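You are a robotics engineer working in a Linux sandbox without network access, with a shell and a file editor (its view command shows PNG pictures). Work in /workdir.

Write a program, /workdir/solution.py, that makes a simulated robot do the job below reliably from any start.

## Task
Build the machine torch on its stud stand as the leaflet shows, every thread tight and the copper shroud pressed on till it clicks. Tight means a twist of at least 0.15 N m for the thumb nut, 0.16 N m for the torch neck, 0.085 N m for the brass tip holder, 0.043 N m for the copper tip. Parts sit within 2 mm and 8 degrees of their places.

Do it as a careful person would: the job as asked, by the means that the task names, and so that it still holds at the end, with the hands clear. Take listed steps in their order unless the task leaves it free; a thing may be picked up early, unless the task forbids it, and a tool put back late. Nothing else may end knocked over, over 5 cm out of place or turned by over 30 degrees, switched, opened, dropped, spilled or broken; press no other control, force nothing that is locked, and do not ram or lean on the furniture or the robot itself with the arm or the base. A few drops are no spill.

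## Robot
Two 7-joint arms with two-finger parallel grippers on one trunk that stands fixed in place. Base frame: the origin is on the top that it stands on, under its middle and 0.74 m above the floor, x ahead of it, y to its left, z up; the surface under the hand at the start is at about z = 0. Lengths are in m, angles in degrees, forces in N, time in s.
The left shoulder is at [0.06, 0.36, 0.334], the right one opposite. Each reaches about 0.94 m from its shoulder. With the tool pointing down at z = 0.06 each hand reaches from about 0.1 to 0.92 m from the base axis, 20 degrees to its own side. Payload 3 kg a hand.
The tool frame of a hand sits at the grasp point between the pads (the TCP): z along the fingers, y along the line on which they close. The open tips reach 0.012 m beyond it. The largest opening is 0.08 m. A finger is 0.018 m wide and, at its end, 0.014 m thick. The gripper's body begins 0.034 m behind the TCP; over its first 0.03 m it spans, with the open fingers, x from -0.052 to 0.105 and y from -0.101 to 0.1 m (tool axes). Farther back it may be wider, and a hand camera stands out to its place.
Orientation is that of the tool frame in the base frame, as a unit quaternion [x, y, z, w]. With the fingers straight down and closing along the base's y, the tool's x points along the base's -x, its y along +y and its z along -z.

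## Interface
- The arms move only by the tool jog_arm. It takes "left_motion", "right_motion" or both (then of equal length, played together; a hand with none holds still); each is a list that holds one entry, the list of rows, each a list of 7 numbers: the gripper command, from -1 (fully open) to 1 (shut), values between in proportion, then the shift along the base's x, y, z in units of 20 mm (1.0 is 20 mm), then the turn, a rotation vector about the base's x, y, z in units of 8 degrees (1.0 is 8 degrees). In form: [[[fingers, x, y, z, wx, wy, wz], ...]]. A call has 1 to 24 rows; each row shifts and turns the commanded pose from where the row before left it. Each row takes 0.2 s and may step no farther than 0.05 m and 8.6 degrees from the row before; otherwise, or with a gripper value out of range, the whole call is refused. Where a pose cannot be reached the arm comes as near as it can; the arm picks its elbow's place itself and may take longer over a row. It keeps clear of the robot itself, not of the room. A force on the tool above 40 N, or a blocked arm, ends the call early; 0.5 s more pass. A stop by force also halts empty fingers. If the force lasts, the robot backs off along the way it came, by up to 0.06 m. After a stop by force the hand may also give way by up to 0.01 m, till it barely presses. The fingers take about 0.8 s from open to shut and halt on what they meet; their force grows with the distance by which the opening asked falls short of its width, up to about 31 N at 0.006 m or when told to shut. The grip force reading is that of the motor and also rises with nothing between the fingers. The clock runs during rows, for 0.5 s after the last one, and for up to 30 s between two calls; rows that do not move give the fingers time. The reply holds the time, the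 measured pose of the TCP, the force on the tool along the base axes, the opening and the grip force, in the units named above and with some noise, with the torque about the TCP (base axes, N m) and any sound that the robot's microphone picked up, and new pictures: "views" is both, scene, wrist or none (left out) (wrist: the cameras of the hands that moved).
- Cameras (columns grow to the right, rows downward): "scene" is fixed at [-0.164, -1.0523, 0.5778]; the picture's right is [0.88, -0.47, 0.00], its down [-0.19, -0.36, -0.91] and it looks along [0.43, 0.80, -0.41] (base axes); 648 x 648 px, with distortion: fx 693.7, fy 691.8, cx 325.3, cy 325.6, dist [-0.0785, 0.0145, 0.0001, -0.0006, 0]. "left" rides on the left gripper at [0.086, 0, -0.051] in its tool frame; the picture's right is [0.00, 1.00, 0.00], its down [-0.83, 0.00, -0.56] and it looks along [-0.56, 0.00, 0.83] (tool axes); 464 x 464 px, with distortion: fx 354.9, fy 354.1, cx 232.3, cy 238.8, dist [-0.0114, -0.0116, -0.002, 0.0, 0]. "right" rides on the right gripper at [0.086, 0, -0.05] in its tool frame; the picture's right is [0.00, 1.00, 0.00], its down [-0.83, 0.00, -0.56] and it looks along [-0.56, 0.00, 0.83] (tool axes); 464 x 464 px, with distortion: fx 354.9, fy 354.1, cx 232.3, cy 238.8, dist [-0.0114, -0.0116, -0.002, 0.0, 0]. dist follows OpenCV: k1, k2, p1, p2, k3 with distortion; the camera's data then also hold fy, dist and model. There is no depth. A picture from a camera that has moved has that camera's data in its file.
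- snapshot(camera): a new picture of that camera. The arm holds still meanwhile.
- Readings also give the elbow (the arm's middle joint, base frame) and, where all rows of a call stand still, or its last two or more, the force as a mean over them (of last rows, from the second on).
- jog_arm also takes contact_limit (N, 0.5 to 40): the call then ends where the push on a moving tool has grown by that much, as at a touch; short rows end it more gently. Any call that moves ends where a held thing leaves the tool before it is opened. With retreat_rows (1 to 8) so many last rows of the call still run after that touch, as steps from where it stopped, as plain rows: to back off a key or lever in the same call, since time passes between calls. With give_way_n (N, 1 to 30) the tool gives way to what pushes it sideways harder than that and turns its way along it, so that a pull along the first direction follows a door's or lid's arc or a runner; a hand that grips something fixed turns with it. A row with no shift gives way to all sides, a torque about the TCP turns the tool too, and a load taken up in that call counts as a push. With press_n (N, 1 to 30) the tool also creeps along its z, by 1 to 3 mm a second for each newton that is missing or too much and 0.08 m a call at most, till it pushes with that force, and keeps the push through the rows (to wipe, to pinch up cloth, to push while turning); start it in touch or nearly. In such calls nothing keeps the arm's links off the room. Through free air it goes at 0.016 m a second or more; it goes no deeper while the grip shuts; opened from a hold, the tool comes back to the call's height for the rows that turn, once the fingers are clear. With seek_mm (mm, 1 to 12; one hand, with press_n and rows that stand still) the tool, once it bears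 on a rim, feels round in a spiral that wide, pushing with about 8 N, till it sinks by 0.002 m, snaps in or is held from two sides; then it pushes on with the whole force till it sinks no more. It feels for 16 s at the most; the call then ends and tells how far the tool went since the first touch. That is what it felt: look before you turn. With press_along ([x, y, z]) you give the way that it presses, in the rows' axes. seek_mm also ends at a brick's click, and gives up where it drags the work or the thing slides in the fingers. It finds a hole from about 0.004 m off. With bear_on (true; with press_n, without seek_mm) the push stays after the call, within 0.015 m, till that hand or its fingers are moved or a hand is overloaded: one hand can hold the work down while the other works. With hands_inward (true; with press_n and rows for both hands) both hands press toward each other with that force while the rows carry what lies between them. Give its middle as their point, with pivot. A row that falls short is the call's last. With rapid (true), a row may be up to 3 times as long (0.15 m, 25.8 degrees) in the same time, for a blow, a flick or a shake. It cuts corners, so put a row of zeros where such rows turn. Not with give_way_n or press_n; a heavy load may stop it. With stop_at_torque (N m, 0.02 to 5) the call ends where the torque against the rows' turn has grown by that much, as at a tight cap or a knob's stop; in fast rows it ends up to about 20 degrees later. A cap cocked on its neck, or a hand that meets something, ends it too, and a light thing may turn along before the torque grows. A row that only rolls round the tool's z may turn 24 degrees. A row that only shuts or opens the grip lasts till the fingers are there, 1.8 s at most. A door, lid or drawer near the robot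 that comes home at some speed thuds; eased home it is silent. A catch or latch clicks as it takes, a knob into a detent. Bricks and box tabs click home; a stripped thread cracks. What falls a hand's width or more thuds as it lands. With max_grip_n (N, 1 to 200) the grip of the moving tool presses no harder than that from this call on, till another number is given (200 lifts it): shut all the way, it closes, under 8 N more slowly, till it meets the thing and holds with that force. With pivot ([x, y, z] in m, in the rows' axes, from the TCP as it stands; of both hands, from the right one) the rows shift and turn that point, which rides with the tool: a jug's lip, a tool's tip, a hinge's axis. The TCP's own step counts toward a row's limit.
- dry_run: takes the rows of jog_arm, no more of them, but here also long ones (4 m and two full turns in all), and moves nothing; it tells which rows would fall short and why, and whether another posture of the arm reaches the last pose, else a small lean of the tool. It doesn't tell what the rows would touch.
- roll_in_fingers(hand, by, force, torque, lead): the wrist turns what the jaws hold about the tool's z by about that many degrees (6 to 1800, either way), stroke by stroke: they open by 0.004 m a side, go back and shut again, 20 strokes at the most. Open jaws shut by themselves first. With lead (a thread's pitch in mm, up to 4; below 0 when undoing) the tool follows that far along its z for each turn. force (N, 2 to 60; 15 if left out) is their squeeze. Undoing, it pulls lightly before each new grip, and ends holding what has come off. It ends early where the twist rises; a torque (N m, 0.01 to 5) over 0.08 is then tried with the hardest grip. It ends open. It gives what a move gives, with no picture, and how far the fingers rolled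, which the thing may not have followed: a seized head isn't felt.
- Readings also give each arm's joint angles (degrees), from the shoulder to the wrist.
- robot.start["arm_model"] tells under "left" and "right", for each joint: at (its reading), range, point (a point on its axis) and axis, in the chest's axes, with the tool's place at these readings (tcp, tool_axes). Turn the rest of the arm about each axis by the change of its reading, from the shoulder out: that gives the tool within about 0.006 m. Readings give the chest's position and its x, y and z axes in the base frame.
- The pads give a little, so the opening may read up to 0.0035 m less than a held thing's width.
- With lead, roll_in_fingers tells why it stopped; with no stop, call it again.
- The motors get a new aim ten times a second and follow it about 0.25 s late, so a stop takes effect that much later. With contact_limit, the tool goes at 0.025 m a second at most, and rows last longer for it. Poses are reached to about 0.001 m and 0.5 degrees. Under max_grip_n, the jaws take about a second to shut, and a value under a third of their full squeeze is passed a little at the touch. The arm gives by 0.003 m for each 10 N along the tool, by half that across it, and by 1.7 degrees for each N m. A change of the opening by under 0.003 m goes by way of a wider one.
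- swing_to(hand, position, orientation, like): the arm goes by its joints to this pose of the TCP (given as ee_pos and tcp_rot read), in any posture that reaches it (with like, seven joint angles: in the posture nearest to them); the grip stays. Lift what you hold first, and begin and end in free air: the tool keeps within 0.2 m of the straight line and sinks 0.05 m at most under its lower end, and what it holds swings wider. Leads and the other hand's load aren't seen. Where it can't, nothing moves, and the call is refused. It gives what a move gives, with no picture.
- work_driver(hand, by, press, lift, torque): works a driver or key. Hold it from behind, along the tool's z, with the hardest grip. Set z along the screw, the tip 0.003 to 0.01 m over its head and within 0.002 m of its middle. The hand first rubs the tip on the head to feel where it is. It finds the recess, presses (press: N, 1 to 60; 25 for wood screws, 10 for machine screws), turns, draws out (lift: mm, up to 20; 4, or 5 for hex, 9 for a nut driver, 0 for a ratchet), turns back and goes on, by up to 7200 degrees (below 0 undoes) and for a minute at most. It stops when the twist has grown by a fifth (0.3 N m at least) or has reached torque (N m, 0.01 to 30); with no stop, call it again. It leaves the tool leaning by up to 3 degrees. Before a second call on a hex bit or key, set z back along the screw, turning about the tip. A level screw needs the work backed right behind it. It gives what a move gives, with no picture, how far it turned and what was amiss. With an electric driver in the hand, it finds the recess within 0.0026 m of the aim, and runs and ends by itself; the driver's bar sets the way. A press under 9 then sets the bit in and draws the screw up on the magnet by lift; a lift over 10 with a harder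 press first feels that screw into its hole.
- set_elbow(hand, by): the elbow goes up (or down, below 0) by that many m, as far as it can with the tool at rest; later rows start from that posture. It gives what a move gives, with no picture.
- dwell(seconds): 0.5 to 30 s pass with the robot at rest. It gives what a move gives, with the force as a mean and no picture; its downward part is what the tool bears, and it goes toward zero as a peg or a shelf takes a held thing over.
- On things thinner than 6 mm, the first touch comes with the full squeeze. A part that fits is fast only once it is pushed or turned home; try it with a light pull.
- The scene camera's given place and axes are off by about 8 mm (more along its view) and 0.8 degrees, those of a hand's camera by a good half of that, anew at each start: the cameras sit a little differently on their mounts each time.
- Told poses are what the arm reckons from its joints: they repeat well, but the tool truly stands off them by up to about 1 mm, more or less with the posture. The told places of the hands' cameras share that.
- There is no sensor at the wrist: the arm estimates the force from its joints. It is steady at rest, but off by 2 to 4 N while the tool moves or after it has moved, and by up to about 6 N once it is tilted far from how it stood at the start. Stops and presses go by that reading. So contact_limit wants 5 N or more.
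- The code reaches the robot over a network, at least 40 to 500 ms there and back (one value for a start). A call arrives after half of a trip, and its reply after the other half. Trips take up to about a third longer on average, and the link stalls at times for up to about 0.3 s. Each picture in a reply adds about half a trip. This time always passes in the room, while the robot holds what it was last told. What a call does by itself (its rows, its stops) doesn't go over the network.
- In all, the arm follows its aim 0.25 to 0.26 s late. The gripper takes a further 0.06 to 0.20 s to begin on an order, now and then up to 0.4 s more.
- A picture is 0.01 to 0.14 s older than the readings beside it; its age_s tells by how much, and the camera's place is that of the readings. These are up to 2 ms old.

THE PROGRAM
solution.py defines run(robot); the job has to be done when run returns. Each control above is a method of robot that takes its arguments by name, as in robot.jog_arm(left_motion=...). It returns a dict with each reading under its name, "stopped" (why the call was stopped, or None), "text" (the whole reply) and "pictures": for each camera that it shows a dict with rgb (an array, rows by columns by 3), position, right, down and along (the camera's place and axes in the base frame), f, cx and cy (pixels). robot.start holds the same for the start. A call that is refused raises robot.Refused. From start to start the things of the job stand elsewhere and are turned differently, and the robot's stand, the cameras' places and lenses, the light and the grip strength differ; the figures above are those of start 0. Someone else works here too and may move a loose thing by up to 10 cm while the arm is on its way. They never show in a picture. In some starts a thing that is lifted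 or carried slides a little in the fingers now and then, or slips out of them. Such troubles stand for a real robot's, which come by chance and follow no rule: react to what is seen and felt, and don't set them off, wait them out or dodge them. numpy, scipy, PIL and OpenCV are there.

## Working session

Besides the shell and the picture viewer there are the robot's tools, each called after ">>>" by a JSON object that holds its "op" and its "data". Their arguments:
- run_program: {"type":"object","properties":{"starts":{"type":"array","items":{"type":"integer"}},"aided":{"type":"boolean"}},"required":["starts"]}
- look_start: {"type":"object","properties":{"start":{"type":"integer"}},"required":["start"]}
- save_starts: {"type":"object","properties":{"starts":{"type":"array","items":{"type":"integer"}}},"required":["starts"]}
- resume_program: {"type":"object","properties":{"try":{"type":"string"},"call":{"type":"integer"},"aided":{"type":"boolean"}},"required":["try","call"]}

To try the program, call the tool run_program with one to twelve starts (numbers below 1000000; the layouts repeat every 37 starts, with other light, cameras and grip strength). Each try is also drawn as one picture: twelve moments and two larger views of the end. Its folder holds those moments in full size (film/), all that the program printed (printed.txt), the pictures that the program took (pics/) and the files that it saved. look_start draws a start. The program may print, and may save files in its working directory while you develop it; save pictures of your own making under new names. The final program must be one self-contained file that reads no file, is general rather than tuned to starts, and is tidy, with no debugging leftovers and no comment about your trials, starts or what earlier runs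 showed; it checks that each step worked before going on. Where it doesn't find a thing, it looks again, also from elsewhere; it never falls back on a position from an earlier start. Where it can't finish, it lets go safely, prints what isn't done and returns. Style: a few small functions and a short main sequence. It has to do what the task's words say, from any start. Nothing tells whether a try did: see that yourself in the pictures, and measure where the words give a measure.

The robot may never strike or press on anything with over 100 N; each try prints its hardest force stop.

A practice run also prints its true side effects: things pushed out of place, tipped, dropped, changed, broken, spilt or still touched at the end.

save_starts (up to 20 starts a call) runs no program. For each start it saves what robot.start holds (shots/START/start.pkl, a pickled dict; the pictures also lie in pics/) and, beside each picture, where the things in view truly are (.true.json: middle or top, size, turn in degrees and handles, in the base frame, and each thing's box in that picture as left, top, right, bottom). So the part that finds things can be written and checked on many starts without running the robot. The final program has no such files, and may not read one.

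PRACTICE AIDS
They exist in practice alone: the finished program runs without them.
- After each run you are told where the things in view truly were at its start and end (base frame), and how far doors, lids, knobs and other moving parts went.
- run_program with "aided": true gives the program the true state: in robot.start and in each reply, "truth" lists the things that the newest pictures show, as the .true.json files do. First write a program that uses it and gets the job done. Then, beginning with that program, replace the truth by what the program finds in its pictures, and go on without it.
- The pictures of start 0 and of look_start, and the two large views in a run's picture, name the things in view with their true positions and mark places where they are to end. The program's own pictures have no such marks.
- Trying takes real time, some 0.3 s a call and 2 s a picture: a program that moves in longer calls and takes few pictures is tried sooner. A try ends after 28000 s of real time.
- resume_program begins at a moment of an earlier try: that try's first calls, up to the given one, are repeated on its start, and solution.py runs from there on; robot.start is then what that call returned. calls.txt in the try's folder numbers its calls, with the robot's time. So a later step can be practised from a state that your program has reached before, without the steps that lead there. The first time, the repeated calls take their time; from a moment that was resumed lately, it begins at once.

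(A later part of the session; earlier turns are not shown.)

```bash
cd /workdir; cat src/g_work.py
```

```text
# ------------------------------------------------------------------ handling

STILL = [[1, 0, 0, 0, 0, 0, 0]] * 2   # rows in which a hand that holds something stands still
FIRM = 31                             # N


@dataclass
class Place:
    """Where a part is to go: its seats, how far above them it begins to go on and ends, and the thing under them."""
    seats: np.ndarray
    entry: float
    base: Thing


def squeeze(kind):
    return FIRM if kind in PLATES + LONG_PARTS else 16 if kind == "insulator ring" else 25


def home_in(arm, thing, hold, others):
    """From the standoff, measures the part on the way in, and brings the open fingers round it."""
    level = angle(thing.axis, UP) % 90 < 0.1 or angle(thing.axis, UP) % 90 > 89.9
    spread = (1.5, 1.5, 1) + (0.001 if level else 1.5,) * 2 + (3,)
    known = replace(thing)
    arm.reach(backed(thing.T @ hold, STANDOFF))
    views = look_across(arm)
    for back in (STANDOFF, 0.03):
        if back < STANDOFF:
            arm.reach(backed(thing.T @ hold, back))
        views.append(look(arm))
        seen = track(known, views, spread, others)
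        note('   home_in', round(seen.score, 2), round(rate(seen, views[-1:], others, TRUST), 2), ((seen.middle - known.middle) * 1000).round(1), turn_of(seen.T[:3, :3] @ known.T[:3, :3].T).round(1), off_truth(arm.cell, seen))
        if not in_sight(seen, views[-1], others):
            raise Mishap(f"the {thing.kind} is not where it was")
        thing.T = seen.T
    arm.reach(backed(thing.T @ hold, 0.012), contact_limit=10)
    arm.reach(thing.T @ hold, contact_limit=8)


def grip(arm, thing, width):
    """Shuts the fingers on the part, which is the arm's load from then on."""
    arm.set_fingers(0, max_grip_n=squeeze(thing.kind))
    if not width - 3.5 * MM < arm.gap < width + 2.5 * MM:
        arm.set_fingers(opening_for(thing.kind))
        raise Mishap(f"the fingers did not shut on the {thing.kind}")
    arm.load, arm.up = Thing(thing.kind, inv(arm.T) @ thing.T), arm.T[2, :3]
    arm.load.T[1, 3] -= arm.load.middle[1]


def check_grip(arm, view, pushed=False):
    """Measures how the load sits in the fingers. It slides up or down; that it has turned needs a push or clear signs."""
    known, pads = arm.carried[0], arm.T @ pose([0, 0, 6 * MM])
    ups = [arm.T[2, :3]] + [arm.up] * (angle(arm.up, arm.T[2, :3]) > 20)
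    slides = [(0.05 + 3 * abs(x), 0.5, 0.05 + 3 * abs(z)) for x, _, z in ups]
    yaw, others = 0.001 if known.shape.round else 0.5, arm.cell.around(known)
    slid = max((track(known, [view], (*slide, 0.05, 0.1, yaw), others, pads) for slide in slides), key=lambda seen: seen.score)
    turned = track(known, [view], (*np.max(slides, 0) + [0.5, 0, 0.5], 0.5, 8, yaw), others, pads)
    seen = turned if turned.score > slid.score * (1.15 if pushed else 1.4) else slid
    note('   check_grip', round(slid.score, 2), round(turned.score, 2), ((slid.middle - known.middle) @ pads[:3, :3] * 1000).round(1), ((turned.middle - known.middle) @ pads[:3, :3] * 1000).round(1), (turn_of(turned.T[:3, :3] @ known.T[:3, :3].T) @ pads[:3, :3]).round(1)[1], 'TURNED' * (seen is turned), off_truth(arm.cell, seen))
    if not in_sight(seen, view, others):
        raise Mishap(f"the {known.kind} has shifted in the fingers")
    if seen is slid and np.abs((seen.middle - known.middle) @ pads[:3, [0, 2]]).max() < 1.5 * MM:
        seen = fit(known, [view], (0.03, 0.4, 0.03, 0.05, 0.1, yaw), others, pads)
    arm.load.T, arm.up = inv(arm.T) @ seen.T, ups[0]


def lift(arm):
    """Raises the load till it is clear of what it stood on or between."""
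    cell, held = arm.cell, arm.carried[0]
    rises = np.arange(0.015, 0.13, 0.005)
    gaps = cell.distance(apply(held.T, held.shape.skin) + rises[:, None, None] * UP).min(1)
    arm.slide(shifted(arm.T, rises[np.argmax(gaps > 0.012)] * UP), speed=0.4)
    arm.back_off(0.03)
    check_grip(arm, look(arm))


def let_go(arm):
    """Opens the fingers and draws the hand back. Gives the part that it held."""
    thing, arm.load = arm.carried[0], None
    arm.set_fingers(opening_for(thing.kind))
    arm.back_off(0.015, speed=0.3)
    arm.back_off(0.045)
    return thing


def pick(cell, thing, plan):
    _, arm, posture, thing.T, hold = plan
    note('PICK', thing.kind, arm.side, round(plan[0], 1), hold["pitch"], (hold["T"][:3, 3] * 1000).round(1), round(float(tilt_of(thing.T @ hold["T"]))))
    arm.other.make_room(thing.middle)
    arm.set_fingers(opening_for(thing.kind))
    if not arm.travel(posture):
        raise Mishap(f"the hand finds no way to the {thing.kind}")
    home_in(arm, thing, hold["T"], cell.around(thing))
    grip(arm, thing, hold["width"])
    cell.things.remove(thing)
    lift(arm)
    return arm


def hand_over(giver, seats):
    """Passes the load to the other hand, which takes it so that it can go on the seats."""
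    taker, kind = giver.other, giver.load.kind
    taker.set_fingers(opening_for(kind))
    for giver_q, taker_q, giver.load.T, hold in islice(plan_handover(giver, seats), 6):
        note('HANDOVER', giver_q.round(), taker_q.round(), hold["pitch"], (hold["T"][:3, 3] * 1000).round(1))
        taker.make_room(giver.chain.forward(giver_q)[0][0, :3, 3])
        if giver.travel(giver_q) and taker.travel(taker_q):
            break
    else:
        raise Mishap(f"the hands find no way to pass the {kind} on")
    check_grip(giver, look(giver))
    thing = giver.carried[0]
    home_in(taker, thing, hold["T"], [])
    grip(taker, thing, hold["width"])
    let_go(giver)
    taker.back_off(0.03)
    giver.make_room(seats[0, :3, 3])
    check_grip(taker, look(taker))
    return taker


def aim(arm, place, seat):
    """Brings the load over the seat, measuring both by the camera. Gives the seat as this hand sees it."""
    cell, base, seen = arm.cell, place.base, seat
    high = clear_height(cell, seat, arm.load.kind)
    arm.slide(lookout(seat @ inv(arm.load.T), high))
    views = look_across(arm)
    for heights in ([high, place.entry + 0.006], [place.entry + 0.003]):
        views.append(look(arm))
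        check_grip(arm, views[-1])
        found = track(base, views, (1.2, 1.2, 0.8, 0.001, 0.001, 0.001 if base.shape.round else 0.5), cell.around(base))
        note('   aim', len(views), round(found.score, 2), ((found.middle - base.middle) * 1000).round(1), turn_of(found.T[:3, :3] @ base.T[:3, :3].T).round(2))
        if found.score > FAINT / 2:
            seen = found.T @ inv(base.T) @ seat
        for height in heights:
            (arm.slide if height == high else arm.reach)(shifted(seen, height * UP) @ inv(arm.load.T))
    return seen


def sink(arm, seat, force):
    """Lowers the load to the seat, slowly at the end, till it meets something."""
    for height, speed in ((5 * MM, 0.08), (-2.5 * MM, 0.035)):
        drop = arm.carried[0].T[2, 3] - seat[2, 3] - height
        if drop > MM and arm.slide(shifted(arm.aim, -drop * UP), speed, contact_limit=force)["stopped"]:
            break


def lower(arm, seat, entry):
    """Lowers the load into or over what it goes on; if it meets a rim, feels for the hole. Tells whether it is down."""
    def height():
        return 0 if arm.cell.clicked else arm.carried[0].T[2, 3] - seat[2, 3]

    enough, arm.cell.clicked = np.clip(entry / 2, 1.7 * MM, 3.2 * MM), False
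    sink(arm, seat, 6)
    note('   lower', round(height() * 1000, 1), 'of', round(entry * 1000, 1), ((arm.carried[0].T[:2, 3] - seat[:2, 3]) * 1000).round(1))
    for _ in range(2):
        if height() > enough:
            arm.jog(STILL, press_n=8, seek_mm=3, press_along=[0, 0, -1])
            check_grip(arm, look(arm), pushed=True)
            note('   sought', round(height() * 1000, 1), ((arm.carried[0].T[:2, 3] - seat[:2, 3]) * 1000).round(1))
            if angle(arm.carried[0].axis, seat[:3, 2]) > 6 and not arm.cell.clicked:
                return False
        if enough < height() < entry - 3 * MM:
            sink(arm, seat, 12)
            note('   lower', round(height() * 1000, 1))
    return height() < enough


def put(arm, place):
    """Brings the load onto its place, by way of the other hand if need be. Gives the arm that holds it, and the seat."""
    def ways():
        return ways_to_put(arm, arm.load, place.seats) or ways_to_put(arm, arm.load, place.seats, short=2 * MM)

    if not ways():
        arm = hand_over(arm, place.seats)
    arm.other.make_room(place.seats[0, :3, 3])
    seat = next((seat for posture, seat in ways() if arm.travel(posture)), None)
    if seat is None:
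        raise Mishap(f"the hand finds no way to set the {arm.load.kind} down")
    note('PUT', arm.load.kind, arm.side, arm.q.round())
    for _ in range(3):
        seen = aim(arm, place, seat)
        if lower(arm, seen, place.entry):
            return arm, seen
        rise = clear_height(arm.cell, seat, arm.load.kind) + seat[2, 3] - arm.carried[0].T[2, 3]
        arm.slide(shifted(arm.T, rise * UP), speed=0.3)
    raise Mishap(f"the {arm.load.kind} does not go on")


def blockers(cell, thing, seats):
    """The loose parts that keep this one from going to the seats, and else a plan to pick it."""
    found = in_the_way(cell, thing, -MM) + ([] if seats is None else in_the_way(cell, Thing(thing.kind, seats[0]), 4 * MM))
    found = [other for other in found if other is not thing]
    plan = None if found else plan_pick(cell, thing, seats, [thing])
    if found or plan:
        return found, plan
    places = np.array([thing.middle] + ([] if seats is None else [seats[0, :3, 3]]))
    near = sorted((other for other in cell.loose if other is not thing),
                  key=lambda other: other.distance(places, 0.2).min() - other.box[1][2] / 2)
    count = next((n for n in (1, 2, 4) if plan_pick(cell, thing, seats, [thing] + near[:n])), 0)
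    return near[:count][::-1], None


def stroke(arm, thing, tool, shift):
    """Comes down behind the part, pushes it along and rises again."""
    arm.reach(shifted(tool, 0.03 * unit(arm.T[:3, 3] - tool[:3, 3])), contact_limit=8)
    arm.reach(tool, speed=0.1, contact_limit=6)
    thing.T = shifted(thing.T, shift - RAKE_GAP * unit(shift))
    arm.slide(shifted(arm.aim, shift), speed=0.1, contact_limit=10)
    arm.slide(shifted(arm.aim, -2 * MM * unit(shift)))
    arm.slide(shifted(arm.aim, 0.05 * UP), speed=0.3)


def shove(cell, thing):
    """Pushes a part out of a nook with shut fingers."""
    plan = plan_shove(cell, thing)
    if plan is None:
        raise Mishap(f"the hands have no room for the {thing.kind}")
    arm, posture, tool, shift = plan
    note('RAKE', 'shove', thing.kind, arm.side, (shift * 1000).round(), tool[:3, 0].round(2))
    arm.other.make_room(thing.middle)
    arm.set_fingers(0, max_grip_n=10)
    if not arm.travel(posture):
        raise Mishap(f"the hand finds no way behind the {thing.kind}")
    stroke(arm, thing, tool, shift)


def rake(cell, thing, neck, waiting):
    """Draws a part away from the robot's base, where no hand can go, with the torch neck. Tells whether it could."""
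    rakes, ideal = plan_rakes(cell, thing), Thing(RAKE, inv(pose([0, 0, 0.066], DOWN)))
    seats = next((stroke[0] for stroke in rakes if any(way_to_rake(arm, ideal, [stroke]) for arm in cell.arms)), None)
    if seats is None:
        return False
    arm = fetch(cell, neck, seats, (*waiting, thing))
    way = way_to_rake(arm, arm.load, rakes)
    if way is None:
        arm = hand_over(arm, seats)
        way = way_to_rake(arm, arm.load, rakes)
    arm.other.make_room(thing.middle)
    if way is None or not arm.travel(way[0]):
        raise Mishap(f"the hand finds no way behind the {thing.kind}")
    _, seat, shift = way
    note('RAKE', thing.kind, arm.side, arm.q.round(), (shift * 1000).round(), round(angle(seat[:3, 2], UP)), round(float(tilt_of(arm.T))))
    check_grip(arm, look(arm))
    stroke(arm, thing, seat @ inv(arm.load.T), shift)
    check_grip(arm, look(arm), pushed=True)
    put_away(arm)
    return True


def dislodge(cell, thing, waiting):
    """Moves a part that cannot be taken up as it should be to a better spot. Gives it as it lies then."""
    plan = plan_pick(cell, thing, None, [thing])
    neck = next((other for other in cell.loose if other.kind == RAKE and other not in (*waiting, thing)), None)
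    if not plan and neck and cell.elbow_room(thing.middle) < 0.15 and rake(cell, thing, neck, waiting):
        return thing
    plan = plan or plan_pick(cell, thing, None, [thing], scant=True)
    if plan:
        return put_away(pick(cell, thing, plan))
    shove(cell, thing)
    return thing


def fetch(cell, thing, seats=None, waiting=()):
    """Takes the part up for the seats, after setting aside what is in its way. Gives the arm that holds it."""
    for _ in range(6):
        inspect(cell, thing)
        found, plan = blockers(cell, thing, seats)
        if plan:
            return pick(cell, thing, plan)
        found = [other for other in found if other not in waiting]
        note('ASIDE', (found + [thing])[0].kind, (found + [thing])[0].middle.round(3))
        if found:
            put_away(fetch(cell, found[0], None, (*waiting, thing)))
        else:
            thing = dislodge(cell, thing, waiting)
    raise Mishap(f"the {thing.kind} is shut in")


def put_away(arm):
    """Sets the load down on a free spot, level if the hand can do that. Gives it as it lies there."""
    cell, kind = arm.cell, arm.load.kind
    hanging = Thing(kind, pose(arm.T[:3, 3], DOWN) @ arm.load.T)
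    for resting in (levelled(hanging), hanging):
        tips = apply(resting.T @ inv(arm.load.T), [[-0.009, 0, 0.012], [0.009, 0, 0.012]])
        for seats in free_seats(cell, resting, min(resting.box[0][2], tips[:, 2].min() - 2 * MM)):
            arm.other.make_room(seats[0, :3, 3])
            for posture, seat in ways_to_put(arm, arm.load, seats, count=2):
                if arm.travel(posture):
                    arm.reach(shifted(seat, 0.012 * UP) @ inv(arm.load.T), speed=0.5, contact_limit=8)
                    sink(arm, seat, 6)
                    cell.things.append(replace(let_go(arm), score=LIKELY))
                    return cell.things[-1]
    raise Mishap(f"the {arm.side} hand finds no place to lay the {kind} down")
```

```bash
cd /workdir; cat src/h_build.py; cat dev/main.py; cat dev/harness.py
```

```text
# ------------------------------------------------------------------ the torch

@dataclass(frozen=True)
class Thread:
    start: float   # the height in mm at which the part rests on it, not yet turned
    pitch: float
    tight: float   # N m
    tool: float    # the height of the tool over the part's bottom, in mm


@dataclass(frozen=True)
class Step:
    """A part, what it is aimed by, and the heights in mm at which its bottom begins to go on and ends."""
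    kind: str
    base: str
    entry: float
    seat: float
    x: float = 0
    y: float = 0
    thread: Thread = None

    def pose(self, cell, height=None):
        return cell.built[0].T @ pose(np.array([self.x, self.y, self.seat if height is None else height]) * MM)

    def place(self, cell):
        end = self.seat if self.thread is None else self.thread.start
        turns = pose(R=turn(UP, np.arange(0, 360, 15))) if self.kind == "brass tip holder" else symmetries(self.kind)
        base = next((thing for thing in cell.built if thing.kind == self.base), cell.built[0])
        return Place(self.pose(cell, end) @ turns, (self.entry - end) * MM, base)


STEPS = [
    Step("insulating plate", "stand", 84.7, 21.9),
    Step("spring housing", "stand", 84.7, 29.8),
    *[Step("die spring", "spring housing", 45.8, 34, x, y) for x, y in POCKETS],
    Step("neck plate", "stand", 84.7, 46),
    *[Step("thumb nut", "neck plate", 84.7, 67.8, x, 0, Thread(74.3, 1.0, 0.15, 17.5)) for x in STUDS],
    Step("torch neck", "neck plate", 83.5, 72.1, thread=Thread(78.4, 2.0, 0.16, 66)),
    Step("insulator ring", "torch neck", 156, 140.2),
    Step("brass tip holder", "torch neck", 156, 148.7, thread=Thread(152.9, 1.25, 0.085, 20)),
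    Step("gas diffuser", "brass tip holder", 172.7, 148.8),
    Step("copper tip", "torch neck", 172.7, 166, thread=Thread(169.4, 1.0, 0.043, 21)),
    Step("copper shroud", "torch neck", 195, 139.8),
]
STROKE = 240   # degrees that the wrist turns in one go


def roll(arm, degrees, pitch=0.0, step=24, **options):
    """Turns the tool about its own axis, clockwise for degrees above 0, following a thread of that pitch."""
    n, z = max(1, math.ceil(abs(degrees) / step)), arm.aim[:3, 2]
    row = [1 - arm.opening / 0.04, *(z * pitch * MM * degrees / 360 / n / 0.02).tolist(), *(z * degrees / n / 8).tolist()]
    return arm.jog([row] * n, **options)


class Screwing:
    """Screws a part home that rests on its thread, stroke by stroke, watching it go down."""

    def __init__(self, cell, part, step):
        self.cell, self.part, self.thread = cell, part, step.thread
        self.arm = max(cell.arms, key=lambda arm: np.linalg.norm(part.middle - arm.foot))
        self.hold = pose([0, 0, self.thread.tool * MM], DOWN)
        self.others = cell.around(part)
        self.seat, self.travel = step.pose(cell)[2, 3], (step.thread.start - step.seat) * MM
        self.start, self.heights = None, []

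    def come_down(self):
        """Brings the open hand round the part, with the wrist wound back."""
        arm, part = self.arm, self.part
        arm.other.make_room(part.middle)
        arm.set_fingers(opening_for(part.kind))
        poses = part.T @ symmetries(part.kind)
        index, Q = arm.chain.postures(backed(poses @ self.hold, STANDOFF), ELBOWS[:1] + [10, 0, -15, 0, 0, 0, 0])
        k = np.argmin(np.abs(arm.chain.wound(Q) - 42))
        if not arm.travel(Q[k]):
            raise Mishap(f"the hand finds no way to the {part.kind}")
        part.T = poses[index[k]]
        home_in(arm, part, self.hold, self.others)
        self.start = arm.T
        note('   come_down', arm.q.round(), 'height', round((part.T[2, 3] - self.seat) * 1000, 2))

    def wind_back(self):
        """Opens the fingers, turns back, measures the part's height, and gets ready to grip it again."""
        arm, part = self.arm, self.part
        arm.set_fingers(opening_for(part.kind))
        roll(arm, 60 - (turn_of(arm.T[:3, :3] @ self.start[:3, :3].T) @ self.start[:3, 2] + 60) % 360)
        view = look(arm)
        seen = track(part, [view], (0.15, 0.15, 1.2, 0.001, 0.001, 0.001 if part.shape.round else 20), self.others)
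        note('   stroke height', round((seen.T[2, 3] - self.seat) * 1000, 2), round(seen.score, 2), arm.q.round(), off_truth(self.cell, seen))
        if not in_sight(seen, view, self.others):
            raise Mishap(f"the {part.kind} has come off its thread")
        part.T = min(seen.T @ symmetries(part.kind), key=lambda T: apart(T @ self.hold, self.start)[1] + 1000 * (
            arm.chain.wound(arm.q) + turn_of((T @ self.hold)[:3, :3] @ arm.T[:3, :3].T) @ arm.T[:3, 2] < 5))
        self.heights.append(np.clip(part.T[2, 3] - self.seat, -2 * MM, min(self.heights) + MM))
        part.T[2, 3] = self.seat + self.heights[-1]
        if abs(arm.q[2]) > 45:
            arm.back_off(STANDOFF)
            self.come_down()
        else:
            arm.reach(part.T @ self.hold)

    def gain(self, strokes):
        """How many strokes' worth the part has sunk in the last so many."""
        before = self.heights[-1 - strokes] if len(self.heights) > strokes else np.inf
        return (before - self.heights[-1]) / (self.thread.pitch * MM * STROKE / 360)

    def run_down(self):
        """Turns the part with a light grip till it is on its seat and sinks no more."""
        self.heights = [self.part.T[2, 3] - self.seat]
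        low = max(min(2.5 * MM, 0.55 * self.travel), self.heights[0] - 0.7 * self.travel)
        while self.gain(3) > 1.3 or self.heights[-1] > low:
            if self.gain(7) < 1:
                raise Mishap(f"the {self.part.kind} does not run down its thread")
            self.arm.set_fingers(0, max_grip_n=14)
            roll(self.arm, STROKE, self.thread.pitch, **({"press_n": 5} if self.gain(3) < 1.3 else {}))
            self.wind_back()

    def tighten(self):
        """Turns on with a firm grip till the twist is over the least, and then till the fingers slip."""
        arm = self.arm
        for _ in range(4):
            arm.set_fingers(0, max_grip_n=FIRM)
            reply = roll(arm, 120, step=5, stop_at_torque=self.thread.tight + 0.025)
            note('   twist', reply["stopped"], reply[arm.side + "_moment"])
            if "torque" in str(reply["stopped"]):
                roll(arm, 90, step=5)
                arm.set_fingers(opening_for(self.part.kind))
                return
            self.wind_back()
        raise Mishap(f"the {self.part.kind} does not get tight")

    def finish(self):
        self.come_down()
        self.run_down()
        self.tighten()
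        self.arm.back_off(0.015, speed=0.3)
        self.arm.back_off(0.045)
        self.part.T = track(self.part, [look(self.arm)], (0.3, 0.3, 0.5, 0.001, 0.001, 20), self.others).T


def press_home(arm):
    """Presses the shroud on till it clicks."""
    for force in (12, 25):
        arm.jog(STILL * 2, press_n=force, press_along=[0, 0, -1])
        if arm.cell.clicked:
            return
    raise Mishap("the copper shroud does not click")


def check_placed(cell, step, views):
    """Makes sure that the part in work is at its place, by the views at hand or else from two other sides."""
    part, others = cell.in_work, cell.around(cell.in_work)
    highest = 3 * MM if step.thread is None else (step.thread.start - step.seat + 2.5) * MM
    for closer in [False] * bool(views) + [True]:
        views = views_round(cell, part.middle, 0.145 + part.shape.size) if closer else views
        seen = track(part, views, (0.4 + closer, 0.4 + closer, 3, 2, 2, 1), others)
        off = seen.T[:3, 3] - step.pose(cell)[:3, 3]
        note('   in place', round(seen.score, 2), (off * 1000).round(1), round(angle(seen.axis, UP), 1), off_truth(cell, seen))
        if seen.score > SURE and np.linalg.norm(off[:2]) < 4 * MM and -3.5 * MM < off[2] < highest and angle(seen.axis, UP) < 7:
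            return
    sights = [(view, view.unexplained(others)) for view in views]
    seen = settle_on(part.kind, [seen.T @ pose(part.shape.middle), *climb(part.kind, part.middle, sights, others)], views, others)
    cell.in_work, cell.last_seen = None, part.middle * [1, 1, 0]
    part.T, part.score = seen.T, seen.score
    if seen.score < LIKELY:
        cell.things.remove(part)
    raise Mishap(f"the {part.kind} is not in its place")


def set_in(cell, step):
    """Fetches the step's part and leaves it on its place. Gives the arm that did it."""
    place = step.place(cell)
    arm, seat = put(fetch(cell, find(cell, step.kind), place.seats), place)
    if step.kind == "copper shroud":
        press_home(arm)
    let_go(arm)
    cell.in_work = Thing(step.kind, seat if seat[2, 2] > 0 else seat @ symmetries(step.kind)[-1])
    cell.things.append(cell.in_work)
    return arm


def mount(cell, step):
    """Does one step of the leaflet. After a mishap it goes on with a part that is on already."""
    views = [] if cell.in_work else [look(set_in(cell, step))]
    part = cell.in_work
    check_placed(cell, step, views)
    if step.thread:
        Screwing(cell, part, step).finish()
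    part.T[:3, 3], cell.in_work = step.pose(cell)[:3, 3], None
    cell.built.append(part)


def recover(cell):
    """Gets both hands empty and into free air."""
    for arm in cell.arms:
        if arm.load is None and arm.margin(arm.q)[0] < 0:
            arm.set_fingers(max(arm.gap + 6 * MM, arm.opening))
            arm.back_off(0.06)
    for arm in cell.arms:
        if arm.load is not None:
            put_away(arm)


def persist(cell, job, *arguments):
    """Does the job, with new tries after mishaps."""
    for cell.mishaps in range(12):
        try:
            if cell.mishaps:
                recover(cell)
            return job(cell, *arguments)
        except (Mishap, cell.robot.Refused) as mishap:
            print("trying again:", mishap)
            note('MISHAP', mishap)
    raise Failed("too many mishaps")


def shut_in_later(cell, thing):
    """Whether the loose part is shut in, or would be much harder to get at beside what is built before it."""
    if cell.built[0].distance(thing.middle[None], 0.2)[0] > 0.11 and cell.elbow_room(thing.middle) > 0.15:
        return False
    steps = STEPS[:max(i for i, step in enumerate(STEPS) if step.kind == thing.kind) + 1]
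    seats, loose, things = steps[-1].place(cell).seats, cell.loose, cell.things
    now = plan_pick(cell, thing, seats, loose)
    cell.things = things + [Thing(step.kind, step.pose(cell)) for step in steps[:-1]]
    later = plan_pick(cell, thing, seats, loose)
    cell.things = things
    return now is None or later is None or later[0] > now[0] + 5


def clear_the_stand(cell):
    """Sets aside the parts that stand too near the stand or the robot."""
    for thing in sorted(cell.loose, key=lambda thing: -thing.box[1][2]):
        if thing in cell.things and shut_in_later(cell, thing):
            note('ASIDE', thing.kind, thing.middle.round(3))
            put_away(fetch(cell, thing))


def get_bearings(cell):
    """Finds the leaflet, the stand, the boards and the parts, keeping high over the table till then."""
    clutter = Thing("clutter", pose([0.3, 0, 0]))
    cell.things = [clutter, Thing("leaflet's strip", pose([0.57, 0, 0]))]
    leaflet = read_leaflet(cell)
    cell.things = [clutter, leaflet]
    known, views = [leaflet] + [Thing("robot's foot", pose(arm.foot)) for arm in cell.arms], []
    for offset in (0, 0.08):
        if any(lacking(kind, known) for kind in FIXTURES + PARTS):
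            views += survey(cell, offset)
            add_fixtures(views, known)
            take_stock(views, known)
    cell.things, cell.built = known, [thing for thing in known if thing.kind == "stand"]
    if not cell.built:
        raise Failed("the stand is not in sight")


def stand_clear(cell):
    """Takes both hands, empty, away from the work."""
    try:
        recover(cell)
        for arm in cell.arms:
            arm.make_room(cell.built[0].middle if cell.built else 0.4 * X)
    except (Failed, Mishap) as failure:
        print("the hands may not be clear:", failure)


def run(robot):
    cell = Cell(robot)
    try:
        get_bearings(cell)
        persist(cell, clear_the_stand)
        for step in STEPS:
            persist(cell, mount, step)
        print("the torch is built")
    except Failed as failure:
        print(f"stopped: {failure}. Not done:", ", ".join(step.kind for step in STEPS[max(0, len(cell.built) - 1):]))
    stand_clear(cell)

RESUME=None
_run=run; _persist=persist; _Cell=Cell
def persist(cell,job,*a):
    if RESUME and not a and len(cell.built)>1: return
    if a and STEPS.index(a[0])<len(cell.built)-1: return
    checkpoint(cell,job.__name__+' '+(a[0].kind if a else '')+f' cpu={_tm.process_time():.0f}')
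    if not a:
        for t in cell.things: note('  THING',t.kind,round(t.score,2),(t.middle*1000).round(1),round(angle(t.axis,UP)),off_truth(type('C',(),{'readings':robot_start}),t))
    return _persist(cell,job,*a)
def run(robot):
    global get_bearings
    globals()['robot_start']=robot.start; robot=Logged(robot,RESUME[1] if RESUME else 0)
    if RESUME:
        old=restore(robot,*RESUME)[0]
        def get_bearings(cell):
            cell.__dict__.update(old.__dict__)
            for a in cell.arms: a.cell=cell
        Cell.__init__=lambda s,r:None
    try: _run(robot)
    except Exception: note('CRASH',_tb.format_exc()); raise
    note('END',f'cpu={_tm.process_time():.0f}')

# ---- development harness
import pickle as _pk, time as _tm, os as _os, sys as _sys, traceback as _tb
np.set_printoptions(precision=4,suppress=True,linewidth=220)
class Logged:
    def __init__(s,robot,n=0):
        s._r=robot; s.Refused=robot.Refused; s.start=robot.start; s.n=n; s.t0=_tm.time(); s.f=open('calls.pkl','wb'); s.txt=open('log.txt','w',buffering=1)
        _pk.dump(('start',{},dict(robot.start),n),s.f); globals()['note']=s.note
    def note(s,*a): print(*a,file=s.txt)
    def __getattr__(s,name):
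        fn=getattr(s._r,name)
        def call(**kw):
            short={k:(f'{len(v[0])}x{np.round(v[0][0],3).tolist()}' if k.endswith('motion') else np.round(v,3).tolist() if isinstance(v,(list,float)) else v) for k,v in kw.items() if k!='orientation'}
            if name=='swing_to': short=kw['hand']+str(np.round(kw['like']).astype(int).tolist())
            try: r=fn(**kw)
            except s.Refused as e:
                s.note(f'#- {name} {short} REFUSED {e}'); raise
            s.n+=1
            _pk.dump((name,kw,dict(r),s.n),s.f); s.f.flush()
            h=kw.get('hand') or ('left' if 'left_motion' in kw else 'right' if 'right_motion' in kw else None)
            o=''
            if h and name!='dry_run' or name=='dwell':
                for h in ([h] if h else ['left','right']):
                    o+=f" p={r.get(h+'_ee_pos')} F={r.get(h+'_wrist_force')} M={r.get(h+'_moment')} g={r.get(h+'_finger_gap')} {r.get(h+'_grasp_force')}N"
            extra={k:v for k,v in r.items() if k not in('text','pictures','truth','time_s','stopped','arm_model','taken') and not k.startswith(('left_','right_','chest','left joints','right joints','stopped in'))}
            more=[l for l in r['text'].split('\n') if l.strip() and not l.startswith(('time_s','left_','right_','chest','stopped in','left joints','right joints')) and l.split(':')[0] not in extra] if name!='snapshot' else ''
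            s.note(f"#{s.n} t={r.get('time_s')} rt={_tm.time()-s.t0:.0f} {name} {short}{o} {('STOP '+str(r['stopped']).split('; the commanded')[0].replace('the force on the tool changed by as much as was asked','TOUCH').replace('stopped in row ','')) if r['stopped'] else ''} {extra or ''} {more or ''}")
            return r
        return call
import copyreg as _cr
class _P(_pk.Pickler):
    def persistent_id(s,o):
        if isinstance(o,Logged): return 'robot'
        if isinstance(o,type) and globals().get(o.__name__) is o and o.__module__==Cell.__module__: return o.__name__
    def reducer_override(s,o):
        if not isinstance(o,(type,Logged)) and globals().get(type(o).__name__) is type(o) and type(o).__module__==Cell.__module__: return (_cr._reconstructor,(type(o),object,None),o.__dict__)
        return NotImplemented
def checkpoint(cell,name,**extra):
    with open(f'state_{cell.robot.n}.pkl','wb') as f: _P(f).dump((cell,extra))
    cell.robot.note('CHECKPOINT',name,cell.robot.n)
def restore(robot,run,n):
    class U(_pk.Unpickler):
        def persistent_load(s,k): return robot if k=='robot' else globals()[k]
    return U(open(f'/workdir/runs/{run}/state_{n}.pkl','rb')).load()
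def note(*a): pass
def off_truth(cell,thing):
    T=[t for t in cell.readings.get('truth',[]) if t['name']==thing.kind]
    if not T: return ''
    t=min(T,key=lambda t:np.linalg.norm(np.array(t['centre'])-thing.middle)); d=(thing.middle-t['centre'])*1000
    return f"<{d[0]:.0f} {d[1]:.0f} {d[2]:.0f} t{angle(thing.axis,UP):.0f}/{t['tilt']}>"
```

```bash
cd /workdir; cat src/c_vision.py
```

```text
# ------------------------------------------------------------------ pictures

EDGE = 0.012   # the change of tone over a pixel that counts as half an edge
DETAIL = 1.5e-4
BLUR = 0.4 * MM
QUARTER = np.array([[0, 1], [-1, 0]], np.float32)


def sample(image, xy, how=cv2.INTER_LINEAR, border=cv2.BORDER_REPLICATE):
    """The image's values at the points (any leading shape)."""
    flat = np.asarray(xy, np.float32).reshape(-1, 2)
    places = np.resize(flat, (math.ceil(max(len(flat), 1) / 200), 200, 2))
    values = cv2.remap(image, places, None, how, borderMode=border)
    return values.reshape(-1, *image.shape[2:])[:len(flat)].reshape(*xy.shape[:-1], *image.shape[2:])


def pixels(image, xy):
    return sample(image, xy, cv2.INTER_NEAREST, cv2.BORDER_CONSTANT)


def hidden(P, eye, things):
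    """Which of the points lie behind the things."""
    way, covered = unit(eye - P), np.zeros(len(P), bool)
    for thing in things:
        ahead = np.maximum(((thing.middle - P) * way).sum(1), 0)
        size = thing.shape.size
        if (np.linalg.norm(P + ahead[:, None] * way - thing.middle, axis=1) < size).any():
            ahead = np.maximum(ahead - size, 1.5 * MM)
            for _ in range(10):
                distance = thing.distance(P + ahead[:, None] * way)
                covered |= distance < -0.2 * MM
                ahead += np.maximum(distance + 0.5 * MM, 1.5 * MM)
    return covered


class View:
    """A picture of a hand's camera, with the camera's corrected pose."""

    def __init__(self, picture, arm):
        self.arm, self.rgb = arm, picture["rgb"]
        self.told = frame(picture["position"], picture["along"], picture["right"])
        self.T = self.told @ arm.mount
        self.focal, self.centre = (picture["f"], picture["fy"]), (picture["cx"], picture["cy"])
        self.dist = [float(k) for k in picture["dist"]]
        self.size = self.rgb.shape[0]
        self.carried = arm.carried
        self.robot = np.full(self.rgb.shape[:2], 9999, np.uint16)   # how many mm away the robot's own body is

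    @property
    def eye(self):
        return self.T[:3, 3]

    @cached_property
    def tones(self):
        """Lightness, red against green, and yellow against blue."""
        rgb = cv2.GaussianBlur(self.rgb.astype(np.float32) / np.float32(self.arm.white), (0, 0), 0.7)
        r, g, b = cv2.split(np.sqrt(rgb + np.float32(0.05)))
        return cv2.merge([(r + g + b) / 3, 1.2 * (r - g), 1.2 * ((r + g) / 2 - b)])

    @cached_property
    def colours(self):
        """For each pixel, the bits of the colours that it may be."""
        light, a, b = cv2.split(cv2.GaussianBlur(self.tones, (0, 0), 0.7))
        image = cv2.merge([np.degrees(np.arctan2(b, a)), np.hypot(a, b) / light, light])
        bits = sum(cv2.inRange(image, *(tuple(map(float, end)) for end in COLOURS[name])) & BIT[name] for name in COLOURS)
        return np.where(self.robot < 9999, bits & (255 - GREYS), bits)

    @cached_property
    def detail(self):
        """From 0 to 1, how much the lightness changes in every direction near each pixel."""
        least = cv2.cornerMinEigenVal(self.tones[..., 0], 9, 3)
        return least / (least + np.float32(DETAIL))

    def unexplained(self, things):
        """The colours that are left when those of the known things are taken out."""
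        bits = self.colours.copy()
        for thing in things:
            for solid in thing.shape.solids:
                xy = self.project(apply(thing.T, solid.corners)).round().astype(np.int32)
                low, high = np.clip([xy.min(0) - 3, xy.max(0) + 4], 0, self.size)
                if (high > low).all():
                    hull, part = cv2.convexHull(xy - low), bits[low[1]:high[1], low[0]:high[0]]
                    gone = 255 if thing.kind == "leaflet" else KIN.get(solid.colour, GREYS)
                    mask = cv2.fillConvexPoly(np.zeros_like(part), hull, gone)
                    part &= ~cv2.polylines(mask, [hull], True, gone | GREYS, 4)
        return bits

    def project(self, P):
        T = inv(self.T).astype(P.dtype)
        x, y, z = np.moveaxis(P @ T[:3, :3].T + T[:3, 3], -1, 0)
        x, y = (np.clip(v / np.maximum(z, 1e-3), -1.3, 1.3) for v in (x, y))
        k1, k2, p1, p2, _ = self.dist
        rr = x * x + y * y
        stretch = 1 + rr * (k1 + rr * k2) + 2 * (p2 * x + p1 * y)
        return np.stack([(x * stretch + rr * p2) * self.focal[0] + self.centre[0],
                         (y * stretch + rr * p1) * self.focal[1] + self.centre[1]], -1)

    def rays(self, xy):
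        """The rays through the pixels, in the camera's frame."""
        K = np.array([[self.focal[0], 0, self.centre[0]], [0, self.focal[1], self.centre[1]], [0, 0, 1]])
        flat = cv2.undistortPoints(np.asarray(xy, float).reshape(-1, 1, 2), K, np.array(self.dist))[:, 0]
        return np.column_stack([flat, np.ones(len(flat))])

    def depth(self, P):
        return np.maximum((P - self.eye) @ self.T[:3, 2], 0.01)

    def shows(self, P, xy=None):
        """Which of the points are in the picture and not behind the robot."""
        xy = self.project(P) if xy is None else xy
        inside = np.abs(xy - self.size / 2) < self.size / 2 - 4
        return inside[..., 0] & inside[..., 1] & (pixels(self.robot, xy) * MM > self.depth(P))

    def outline(self, thing, others=()):
        """The thing's edge points in sight (in the room, in the picture), their normals, and its faces in sight."""
        edges, tangents, skin, colours = thing.shape.seen_from(apply(inv(thing.T), self.eye))
        P = apply(thing.T, np.vstack([edges, skin]))
        xy = self.project(P)
        covers = [*others, *(load for load in self.carried if load.kind != thing.kind)]
        shown = self.shows(P, xy) & ~hidden(P, self.eye, covers)
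        a, b = np.flatnonzero(shown[:len(edges)]), shown[len(edges):]
        along = unit(self.project(P[a] + 1e-4 * tangents[a] @ thing.T[:3, :3].T) - xy[a])
        return P[a], xy[a], along @ QUARTER, xy[len(edges):][b], colours[b], shown.mean()

    def find_edges(self, xy, normals, width):
        """For each point, the offset along its normal to the likeliest edge, and how clear that edge is (0 to 1)."""
        offsets = np.arange(-width - 1, width + 1.01, 0.5)
        line = xy[:, None] + offsets[:, None] * normals[:, None]
        profiles = [sample(self.tones, line + k * (normals @ QUARTER)[:, None]) for k in (-1, 0, 1)]
        profile = sum(profiles) / 3
        slope = np.linalg.norm(profile[:, 2:] - profile[:, :-2], axis=2)
        left, middle, right = slope[:, :-2], slope[:, 1:-1], slope[:, 2:]
        power = np.maximum(middle ** 2 - 0.5 * ((profiles[2] - profiles[0])[:, 2:-2] ** 2).sum(2), 0)   # a crossing edge has none
        offsets = offsets[2:-2]
        merit = power ** 0.25 * (middle >= left) * (middle >= right) * np.exp(-0.7 * (offsets / width) ** 2)
        best = np.arange(len(xy)), merit.argmax(1)
        l, m, r = left[best], middle[best], right[best]
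        between = np.clip(0.25 * (l - r) / np.minimum(l - 2 * m + r, -1e-9), -0.3, 0.3)
        return offsets[best[1]] + between, (merit[best] > 0) * power[best] / (power[best] + EDGE ** 2)

    def edge_share(self, xy, normals, tolerance):
        """Which share of an outline lies on edges, in the direction in which it does so least."""
        offsets, clear = self.find_edges(xy, normals, round(3.4 * tolerance) / 2)
        found = normals.T @ (normals * (clear * np.exp(-(offsets / tolerance) ** 2))[:, None])
        return np.linalg.eigvals(inv(normals.T @ normals + 0.01 * np.eye(2)) @ found).real.min()


# ------------------------------------------------------------------ finding things in pictures

FREE = (20, 20, 20, 20, 20, 20)        # how far a guess may be off: mm along x, y, z and degrees about them
LEVEL = (20, 20, 0.3, 0.001, 0.001, 20)
FAINT, LIKELY, SURE = 0.14, 0.2, 0.28  # the least ratings of a thing that is kept in sight, found, and checked off
TRUST = 0.5                            # the trust in a thing that was seen or felt there just now


def leeway(thing, spread, about=None):
    """A matrix whose columns are the shifts and turns that the spread allows, along and about the axes of a pose."""
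    about = pose(thing.middle) if about is None else about
    columns = np.kron(np.eye(2), about[:3, :3])
    columns[:3, 3:] = np.cross(about[:3, :3].T, thing.middle - about[:3, 3]).T
    return columns * np.array(spread) * np.repeat([MM, np.pi / 180], 3)


def fit(thing, views, spread=FREE, others=(), about=None, first=None):
    """The thing moved so that its edges lie on those in the views, beginning with its middle at first."""
    columns, centre, size = leeway(thing, spread, about), pose(thing.shape.middle), thing.shape.size
    prior, start = inv(columns).T @ inv(columns), thing.T @ centre
    T = start if first is None else first
    for width in (14, 9, 6, 6, 4, 3, 2, 2, 1.5)[0 if size > 0.09 else 2 if size > 0.04 else 4:]:
        H, g = prior, prior @ np.r_[start[:3, 3] - T[:3, 3], np.radians(turn_of(start[:3, :3] @ T[:3, :3].T))]
        for view in views:
            P, xy, normals = view.outline(Thing(thing.kind, T @ inv(centre)), others)[:3]
            if len(P) < 5:
                continue
            offsets, clear = view.find_edges(xy, normals, width)
            push = np.column_stack([((view.project(P + 1e-4 * e) - xy) * normals).sum(1) * 1e4 for e in np.eye(3)])
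            swell = (push * (P - T[:3, 3])).sum(1) * BLUR / size   # an outline may seem a little too large or too small
            J = np.column_stack([push, np.cross(P - T[:3, 3], push), offsets, swell])
            sums = J.T @ (J * (clear / (1 + (offsets / (0.35 * width)) ** 2))[:, None])
            sums -= np.outer(sums[7], sums[7]) / (sums[7, 7] + 1)
            H, g = H + sums[:6, :6], g + sums[:6, 6]
        T = nudged(T, np.linalg.solve(H, g))
    return Thing(thing.kind, T @ inv(centre))


def rate(thing, views, others=(), trust=0.0):
    """How well the views bear the thing out, from 0 to 1, by its edges and, the less it is trusted, by its colours."""
    sums, weight = np.zeros(3), 0
    for view in views:
        _, xy, normals, faces, bits, share = view.outline(thing, others)
        if len(xy) > 4 and len(faces) > 2:
            play = (0.4 * MM + 0.008 * thing.shape.size) * view.focal[0] / view.depth(thing.middle)
            edge = view.edge_share(xy, normals, max(1.2, play))
            halo = view.project(apply(thing.T, thing.shape.halo(apply(inv(thing.T), view.eye))))
            left = view.unexplained(others)
            colour = 0.35 * (pixels(view.colours, faces) & bits > 0) + 0.65 * (pixels(left, faces) & bits > 0)
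            sums += share * np.array([edge, trust + (1 - trust) * colour.mean(), np.mean(pixels(left, halo) & thing.shape.hues > 0)])
            weight += share
    return merit(*sums / max(weight, 0.01)) * min(1, weight / np.clip(0.6 * len(views), 0.6, 1.4))


def clash(thing, others):
    """Which share of the thing would lie in the table or in another thing."""
    inside = apply(thing.T, thing.shape.skin - 2.5 * MM * thing.shape.normals)
    return max(np.mean(distances < 0) for distances in [inside[:, 2]] + [other.distance(inside, 0.01) for other in others])


def merit(edge, colour, spill):
    return edge * np.minimum(1, colour / 0.8) ** 0.7 * (1 - spill) ** 1.5


def glance(shape, T, sights, blur):
    """A quick, rough rating of many poses of the shape's middle."""
    sums = weight = 0
    for view, colours in sights:
        toward = np.einsum("nij,ni->nj", T[:, :3, :3], view.eye - T[:, :3, 3])
        used, index = np.unique((toward @ OUTLOOKS.T).argmax(1), return_inverse=True)
        points, bits = (np.array(part)[index] for part in zip(*map(shape.outlook, used)))
        P = apply(T.astype(np.float32), points)
        xy = view.project(P)
        shown = view.shows(P[:, :48], xy[:, :48])
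        along = xy[:, 48:96] - xy[:, :48]
        width = max(1.2, float(blur * view.focal[0] / view.depth(T[0, :3, 3])))
        normals = along @ QUARTER * (width / (np.hypot(along[..., :1], along[..., 1:]) + 1e-6))
        step = sample(view.tones, xy[:, :48] + normals) - sample(view.tones, xy[:, :48] - normals)
        step = np.einsum("nij,nij->ni", step, step)
        seen = pixels(colours, xy[:, 96:])
        sums = sums + np.array([(shown * step / (step + (EDGE * (2.25 + 0.75 * width)) ** 2)).mean(1),
                                (seen[:, :32] & bits > 0).mean(1), (seen[:, 32:] & shape.hues > 0).mean(1)])
        weight = weight + shown.mean(1)
    return merit(*np.minimum(1, sums / np.maximum(weight, min(len(sights), 1.6))))


def track(thing, views, spread, others, about=None):
    """The thing found again, and rated, where it may have moved by about the spread."""
    rng, best, columns = np.random.default_rng(0), thing.T @ pose(thing.shape.middle), leeway(thing, spread, about)

    def odds(middles):
        return np.exp(-0.05 * ((middles - thing.middle) ** 2).sum(-1) / np.linalg.norm(columns[:3], 2) ** 2)

    sights = [(view, view.unexplained(others)) for view in views]
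    for scale in (1.5, 0.6, 0.25):
        steps = scale * rng.normal(0, 1, (200, 6)) @ columns.T * (np.arange(200) > 0)[:, None]
        T = pose(best[:3, 3] + steps[:, :3], Rotation.from_rotvec(steps[:, 3:]).as_matrix() @ best[:3, :3])
        best = T[(glance(thing.shape, T, sights, 0.3 * scale * max(spread[:3]) * MM) * odds(T[:, :3, 3])).argmax()]
    near, far = (fit(thing, views, spread, others, about, first) for first in (None, best))
    for option in (near, far):
        option.score = rate(option, views, others, TRUST)
    return far if far.score * odds(far.middle) > 1.1 * near.score * odds(near.middle) else near


def in_sight(thing, view, others):
    """Whether the view bears the thing out, as far as it can show it."""
    return rate(thing, [view], others, TRUST) >= FAINT * min(1, view.outline(thing, others)[-1] / 0.6)


def spots(shape, sights, places):
    """Of the places, those where two or more views show a patch of the shape's colours, the best first."""
    bits = np.bitwise_or.reduce(shape.colours[shape.colours != BIT["white"]])
    small_and_grey = not shape.hues and shape.round
    total, count = np.zeros((2, len(places)))
    for view, colours in sights:
        xy = view.project(places)
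        shown = view.shows(places, xy)
        if shown.any():
            mask = (colours & GREYS > 0) * view.detail if small_and_grey else (colours & bits > 0).astype(np.float32)
            size = 1 + round(0.8 * shape.width * view.focal[0] / np.median(view.depth(places[shown])))
            patch = cv2.blur(mask, (size, size)) - 0.8 * cv2.blur(mask, (4 * size, 4 * size))
            total[shown] += np.sqrt(sample(patch, xy[shown]).clip(0))
            count += shown
    evidence = (total / (count + 0.2)) ** 2 * (count > 1)
    least = max(0.03, 0.2 * evidence.max(initial=0))
    while evidence.max(initial=0) > least:
        spot = places[evidence.argmax()]
        evidence[np.linalg.norm((places - spot) * [1, 1, 0.4], axis=1) < max(min(1.7 * shape.radius, 0.06), 0.7 * shape.height)] = 0
        yield spot


def lowering(shape, spot, things):
    """A function that lowers poses of the shape's middle onto the table or the level things near the spot."""
    cells = (np.arange(100) - 50) * 2 * MM
    floor, heights = grid(spot[1] + cells, spot[0] + cells, [0])[:, [1, 0, 2]], np.zeros(100 * 100, np.float32)
    for thing in things:
        if thing.axis[2] > 0.99 and thing.distance(spot[None], 0.1)[0] < 0.08:
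            local = apply(inv(thing.T), floor) * [1, 1, 0]
            for solid in thing.shape.solids:
                over = solid.distance(local + (solid.z0 + solid.z1) / 2 * UP) < -1.5 * MM
                heights[over] = np.maximum(heights[over], thing.T[2, 3] + solid.z1)
    feet = (shape.edges[::1 + len(shape.edges) // 60] - shape.middle) * [1, 1, shape.height / np.ptp(shape.edges[:, 2])]

    def lower(T):
        P = apply(T, feet)
        under = pixels(heights.reshape(100, 100), (P[..., :2] - spot[:2]) / (2 * MM) + 50)
        return shifted(T, (under - P[..., 2]).max(1)[:, None] * UP)
    return lower


def attitudes(kind):
    """The ways in which a thing of that kind may rest, and which of them are level."""
    if kind in FIXTURES:
        tilts = [(0, 0, yaw) for yaw in range(0, 360, 12)]
    elif kind in PLATES:
        tilts = [(tilt, way, yaw) for tilt, way in ((0, 0), (20, 0), (20, 90), (20, 180), (20, 270)) for yaw in range(0, 180, 15)]
    else:
        ends = (0,) if kind in TWO_ENDED else (0, 180)
        tilts = [(end, 0, yaw) for end in ends for yaw in range(0, 60, 60 if SHAPES[kind].round else 20)]
        tilts += [(tilt, 90, yaw) for tilt in (90, 72, 108)[:3 if kind in LONG_PARTS else 1] for yaw in range(0, 180 * len(ends), 15)]
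        tilts += [(abs(end - tilt), 0, yaw + tilt) for end in ends for tilt in (30, 60) for yaw in range(0, 360, 60)]
    tilt, way, yaw = np.array(tilts, float).T
    return turn(UP, yaw + way) @ turn(Y, tilt) @ turn(UP, -way), tilt % 90 == 0


def climb(kind, spot, sights, others):
    """The few likeliest resting poses of the middle near the spot: the best of a grid, bettered by ever smaller steps."""
    shape, rng = SHAPES[kind], np.random.default_rng(0)
    lower = lowering(shape, spot, [] if kind in FIXTURES else others)
    R, level = attitudes(kind)
    shift = 0.11 * shape.width
    offsets = grid(np.arange(-2, 3), np.arange(-2, 3), [0]) * 1.4 * shift + np.linspace(-0.4, 0.4, 25)[rng.permutation(25), None] * (
        R[:, None, :, 2] * max(0, shape.height - shape.width) + R[:, None, :, 0] * (2 * shape.radius - shape.width) * (kind in PLATES))
    T = pose(spot + offsets, R[:, None])
    for keep in (20, 16, 12, 9, 7, 5, 4, 4):
        T = lower(T.reshape(-1, 4, 4)).reshape(T.shape)
        ratings = glance(shape, T.reshape(-1, 4, 4), sights, 0.6 * shift).reshape(T.shape[:2])
        order = np.argsort(-ratings.max(1) * np.where(level, 1, 0.9))[:keep]
        best, level = T[order, ratings.argmax(1)[order]], level[order]
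        steps = rng.normal(0, 1, (len(best), 16, 6)) * shift * np.repeat([1, 1.5 / shape.size], 3) * (np.arange(16) > 0)[:, None]
        steps[level, :, 3:5] = 0
        R = Rotation.from_rotvec(steps[..., 3:].reshape(-1, 3)).as_matrix().reshape(-1, 16, 3, 3)
        T = pose(best[:, None, :3, 3] + steps[..., :3], R @ best[:, None, :3, :3])
        shift = max(0.66 * shift, 0.3 * MM)
    return best


def levelled(thing):
    """The thing turned about its middle till it stands or lies level."""
    tilt, middle = angle(thing.axis, UP), pose(thing.shape.middle)
    slant = unit(np.cross(UP, thing.axis)) * math.radians(90 * round(tilt / 90) - tilt)
    return Thing(thing.kind, nudged(thing.T @ middle, np.r_[0, 0, 0, slant]) @ inv(middle))


def refit(thing, views, others):
    """The thing fitted to the views and rated: level, unless it clearly fits better at a slant."""
    options = []
    if angle(thing.axis, levelled(thing).axis) < 15:
        options.append((fit(levelled(thing), views, LEVEL), 1.4 if thing.kind in FIXTURES else 1))
    if thing.kind not in FIXTURES:
        options.append((fit(thing, views), 0.9))
    for option, odds in options:
        option.score = rate(option, views, others) * odds * max(0, 1 - 4 * clash(option, others))
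    return max((option for option, _ in options), key=lambda option: option.score)


def settle_on(kind, middles, views, others):
    """The best thing that comes of these poses of its middle, or of turning the best of them about."""
    shape = SHAPES[kind]
    distinct = [T for i, T in enumerate(middles) if not any(
        np.linalg.norm(T[:3, 3] - U[:3, 3]) < 2 * MM and angle(T[:3, 2], U[:3, 2]) < 10
        and (shape.round or angle(T[:3, 0], U[:3, 0]) < 5) for U in middles[:i])]
    things = [refit(Thing(kind, T @ pose(-shape.middle)), views, others) for T in distinct[:3]]
    flips = [turn(UP, a) for a in (90, 180, 270)] if kind in FIXTURES else [turn(X, 180)] * (kind not in PLATES + TWO_ENDED)
    for _ in range(2 if kind in FIXTURES else 1):
        best = max(things, key=lambda thing: thing.score)
        things += [refit(Thing(kind, best.T @ pose(shape.middle, R) @ pose(-shape.middle)), views, others) for R in flips]
    return max(things, key=lambda thing: thing.score)


def nearest_views(views, point):
    return sorted((view for view in views if view.shows(point[None])[0]), key=lambda view: np.linalg.norm(view.eye - point))[:4]


def candidates(kind, views, known, tries):
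    """Things of that kind that the views may show besides the known ones."""
    shape, sights = SHAPES[kind], {view: view.unexplained(known) for view in views}
    step = max(3 * MM, shape.width / 8)
    heights = [0.01] if kind in FIXTURES else np.arange(0.006, max(shape.height / 2, shape.width / 2) + 0.02, 0.01)
    eyes = np.array([view.eye for view in views])
    places = grid(np.arange(0.06, 0.62, step), np.arange(eyes[:, 1].min() - 0.2, eyes[:, 1].max() + 0.2, step), heights)
    places = places.astype(np.float32)
    for spot in islice(spots(shape, sights.items(), places), tries):
        close = nearest_views(views, spot)
        near = [thing for thing in known if thing.distance(spot[None], 0.2)[0] < 0.1 + shape.radius]
        yield settle_on(kind, climb(kind, spot, [(view, sights[view]) for view in close], near), close, near)


def lacking(kind, known):
    return COUNTS.get(kind, 1) - sum(thing.kind == kind for thing in known)


def add_fixtures(views, known):
    """Adds to the known things the stand and the boards, where they are missing and the views show them."""
    for kind in (kind for kind in FIXTURES if lacking(kind, known)):
        best = Thing(kind, pose())
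        for thing in candidates(kind, views, known, 10):
            best = max(best, thing, key=lambda option: option.score)
            if best.score > 0.5:
                break
        if best.score > SURE:
            known.append(best)


def take_stock(views, known, mistaken=()):
    """Adds to the known things those missing parts that the views show. Where kinds compete, the best fit wins."""
    def worth(thing):
        return thing.score / (1 + 0.5 * any(m.kind == thing.kind and apart(m.T, thing.T)[0] < 0.015 for m in mistaken))

    for group in (PLATES, LONG_PARTS, SMALL_PARTS, PARTS):
        found = [thing for kind in group if lacking(kind, known)
                 for thing in candidates(kind, views, known, lacking(kind, known) + 2 + 2 * (not SHAPES[kind].hues))]
        while found := [thing for thing in found if lacking(thing.kind, known) and worth(thing) > LIKELY]:
            known.append(max(found, key=worth))
            found.remove(known[-1])
            for i, thing in enumerate(found):
                if known[-1].distance(thing.middle[None], 0.2)[0] < thing.shape.size + 0.02:
                    found[i] = refit(thing, nearest_views(views, thing.middle), known)
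```

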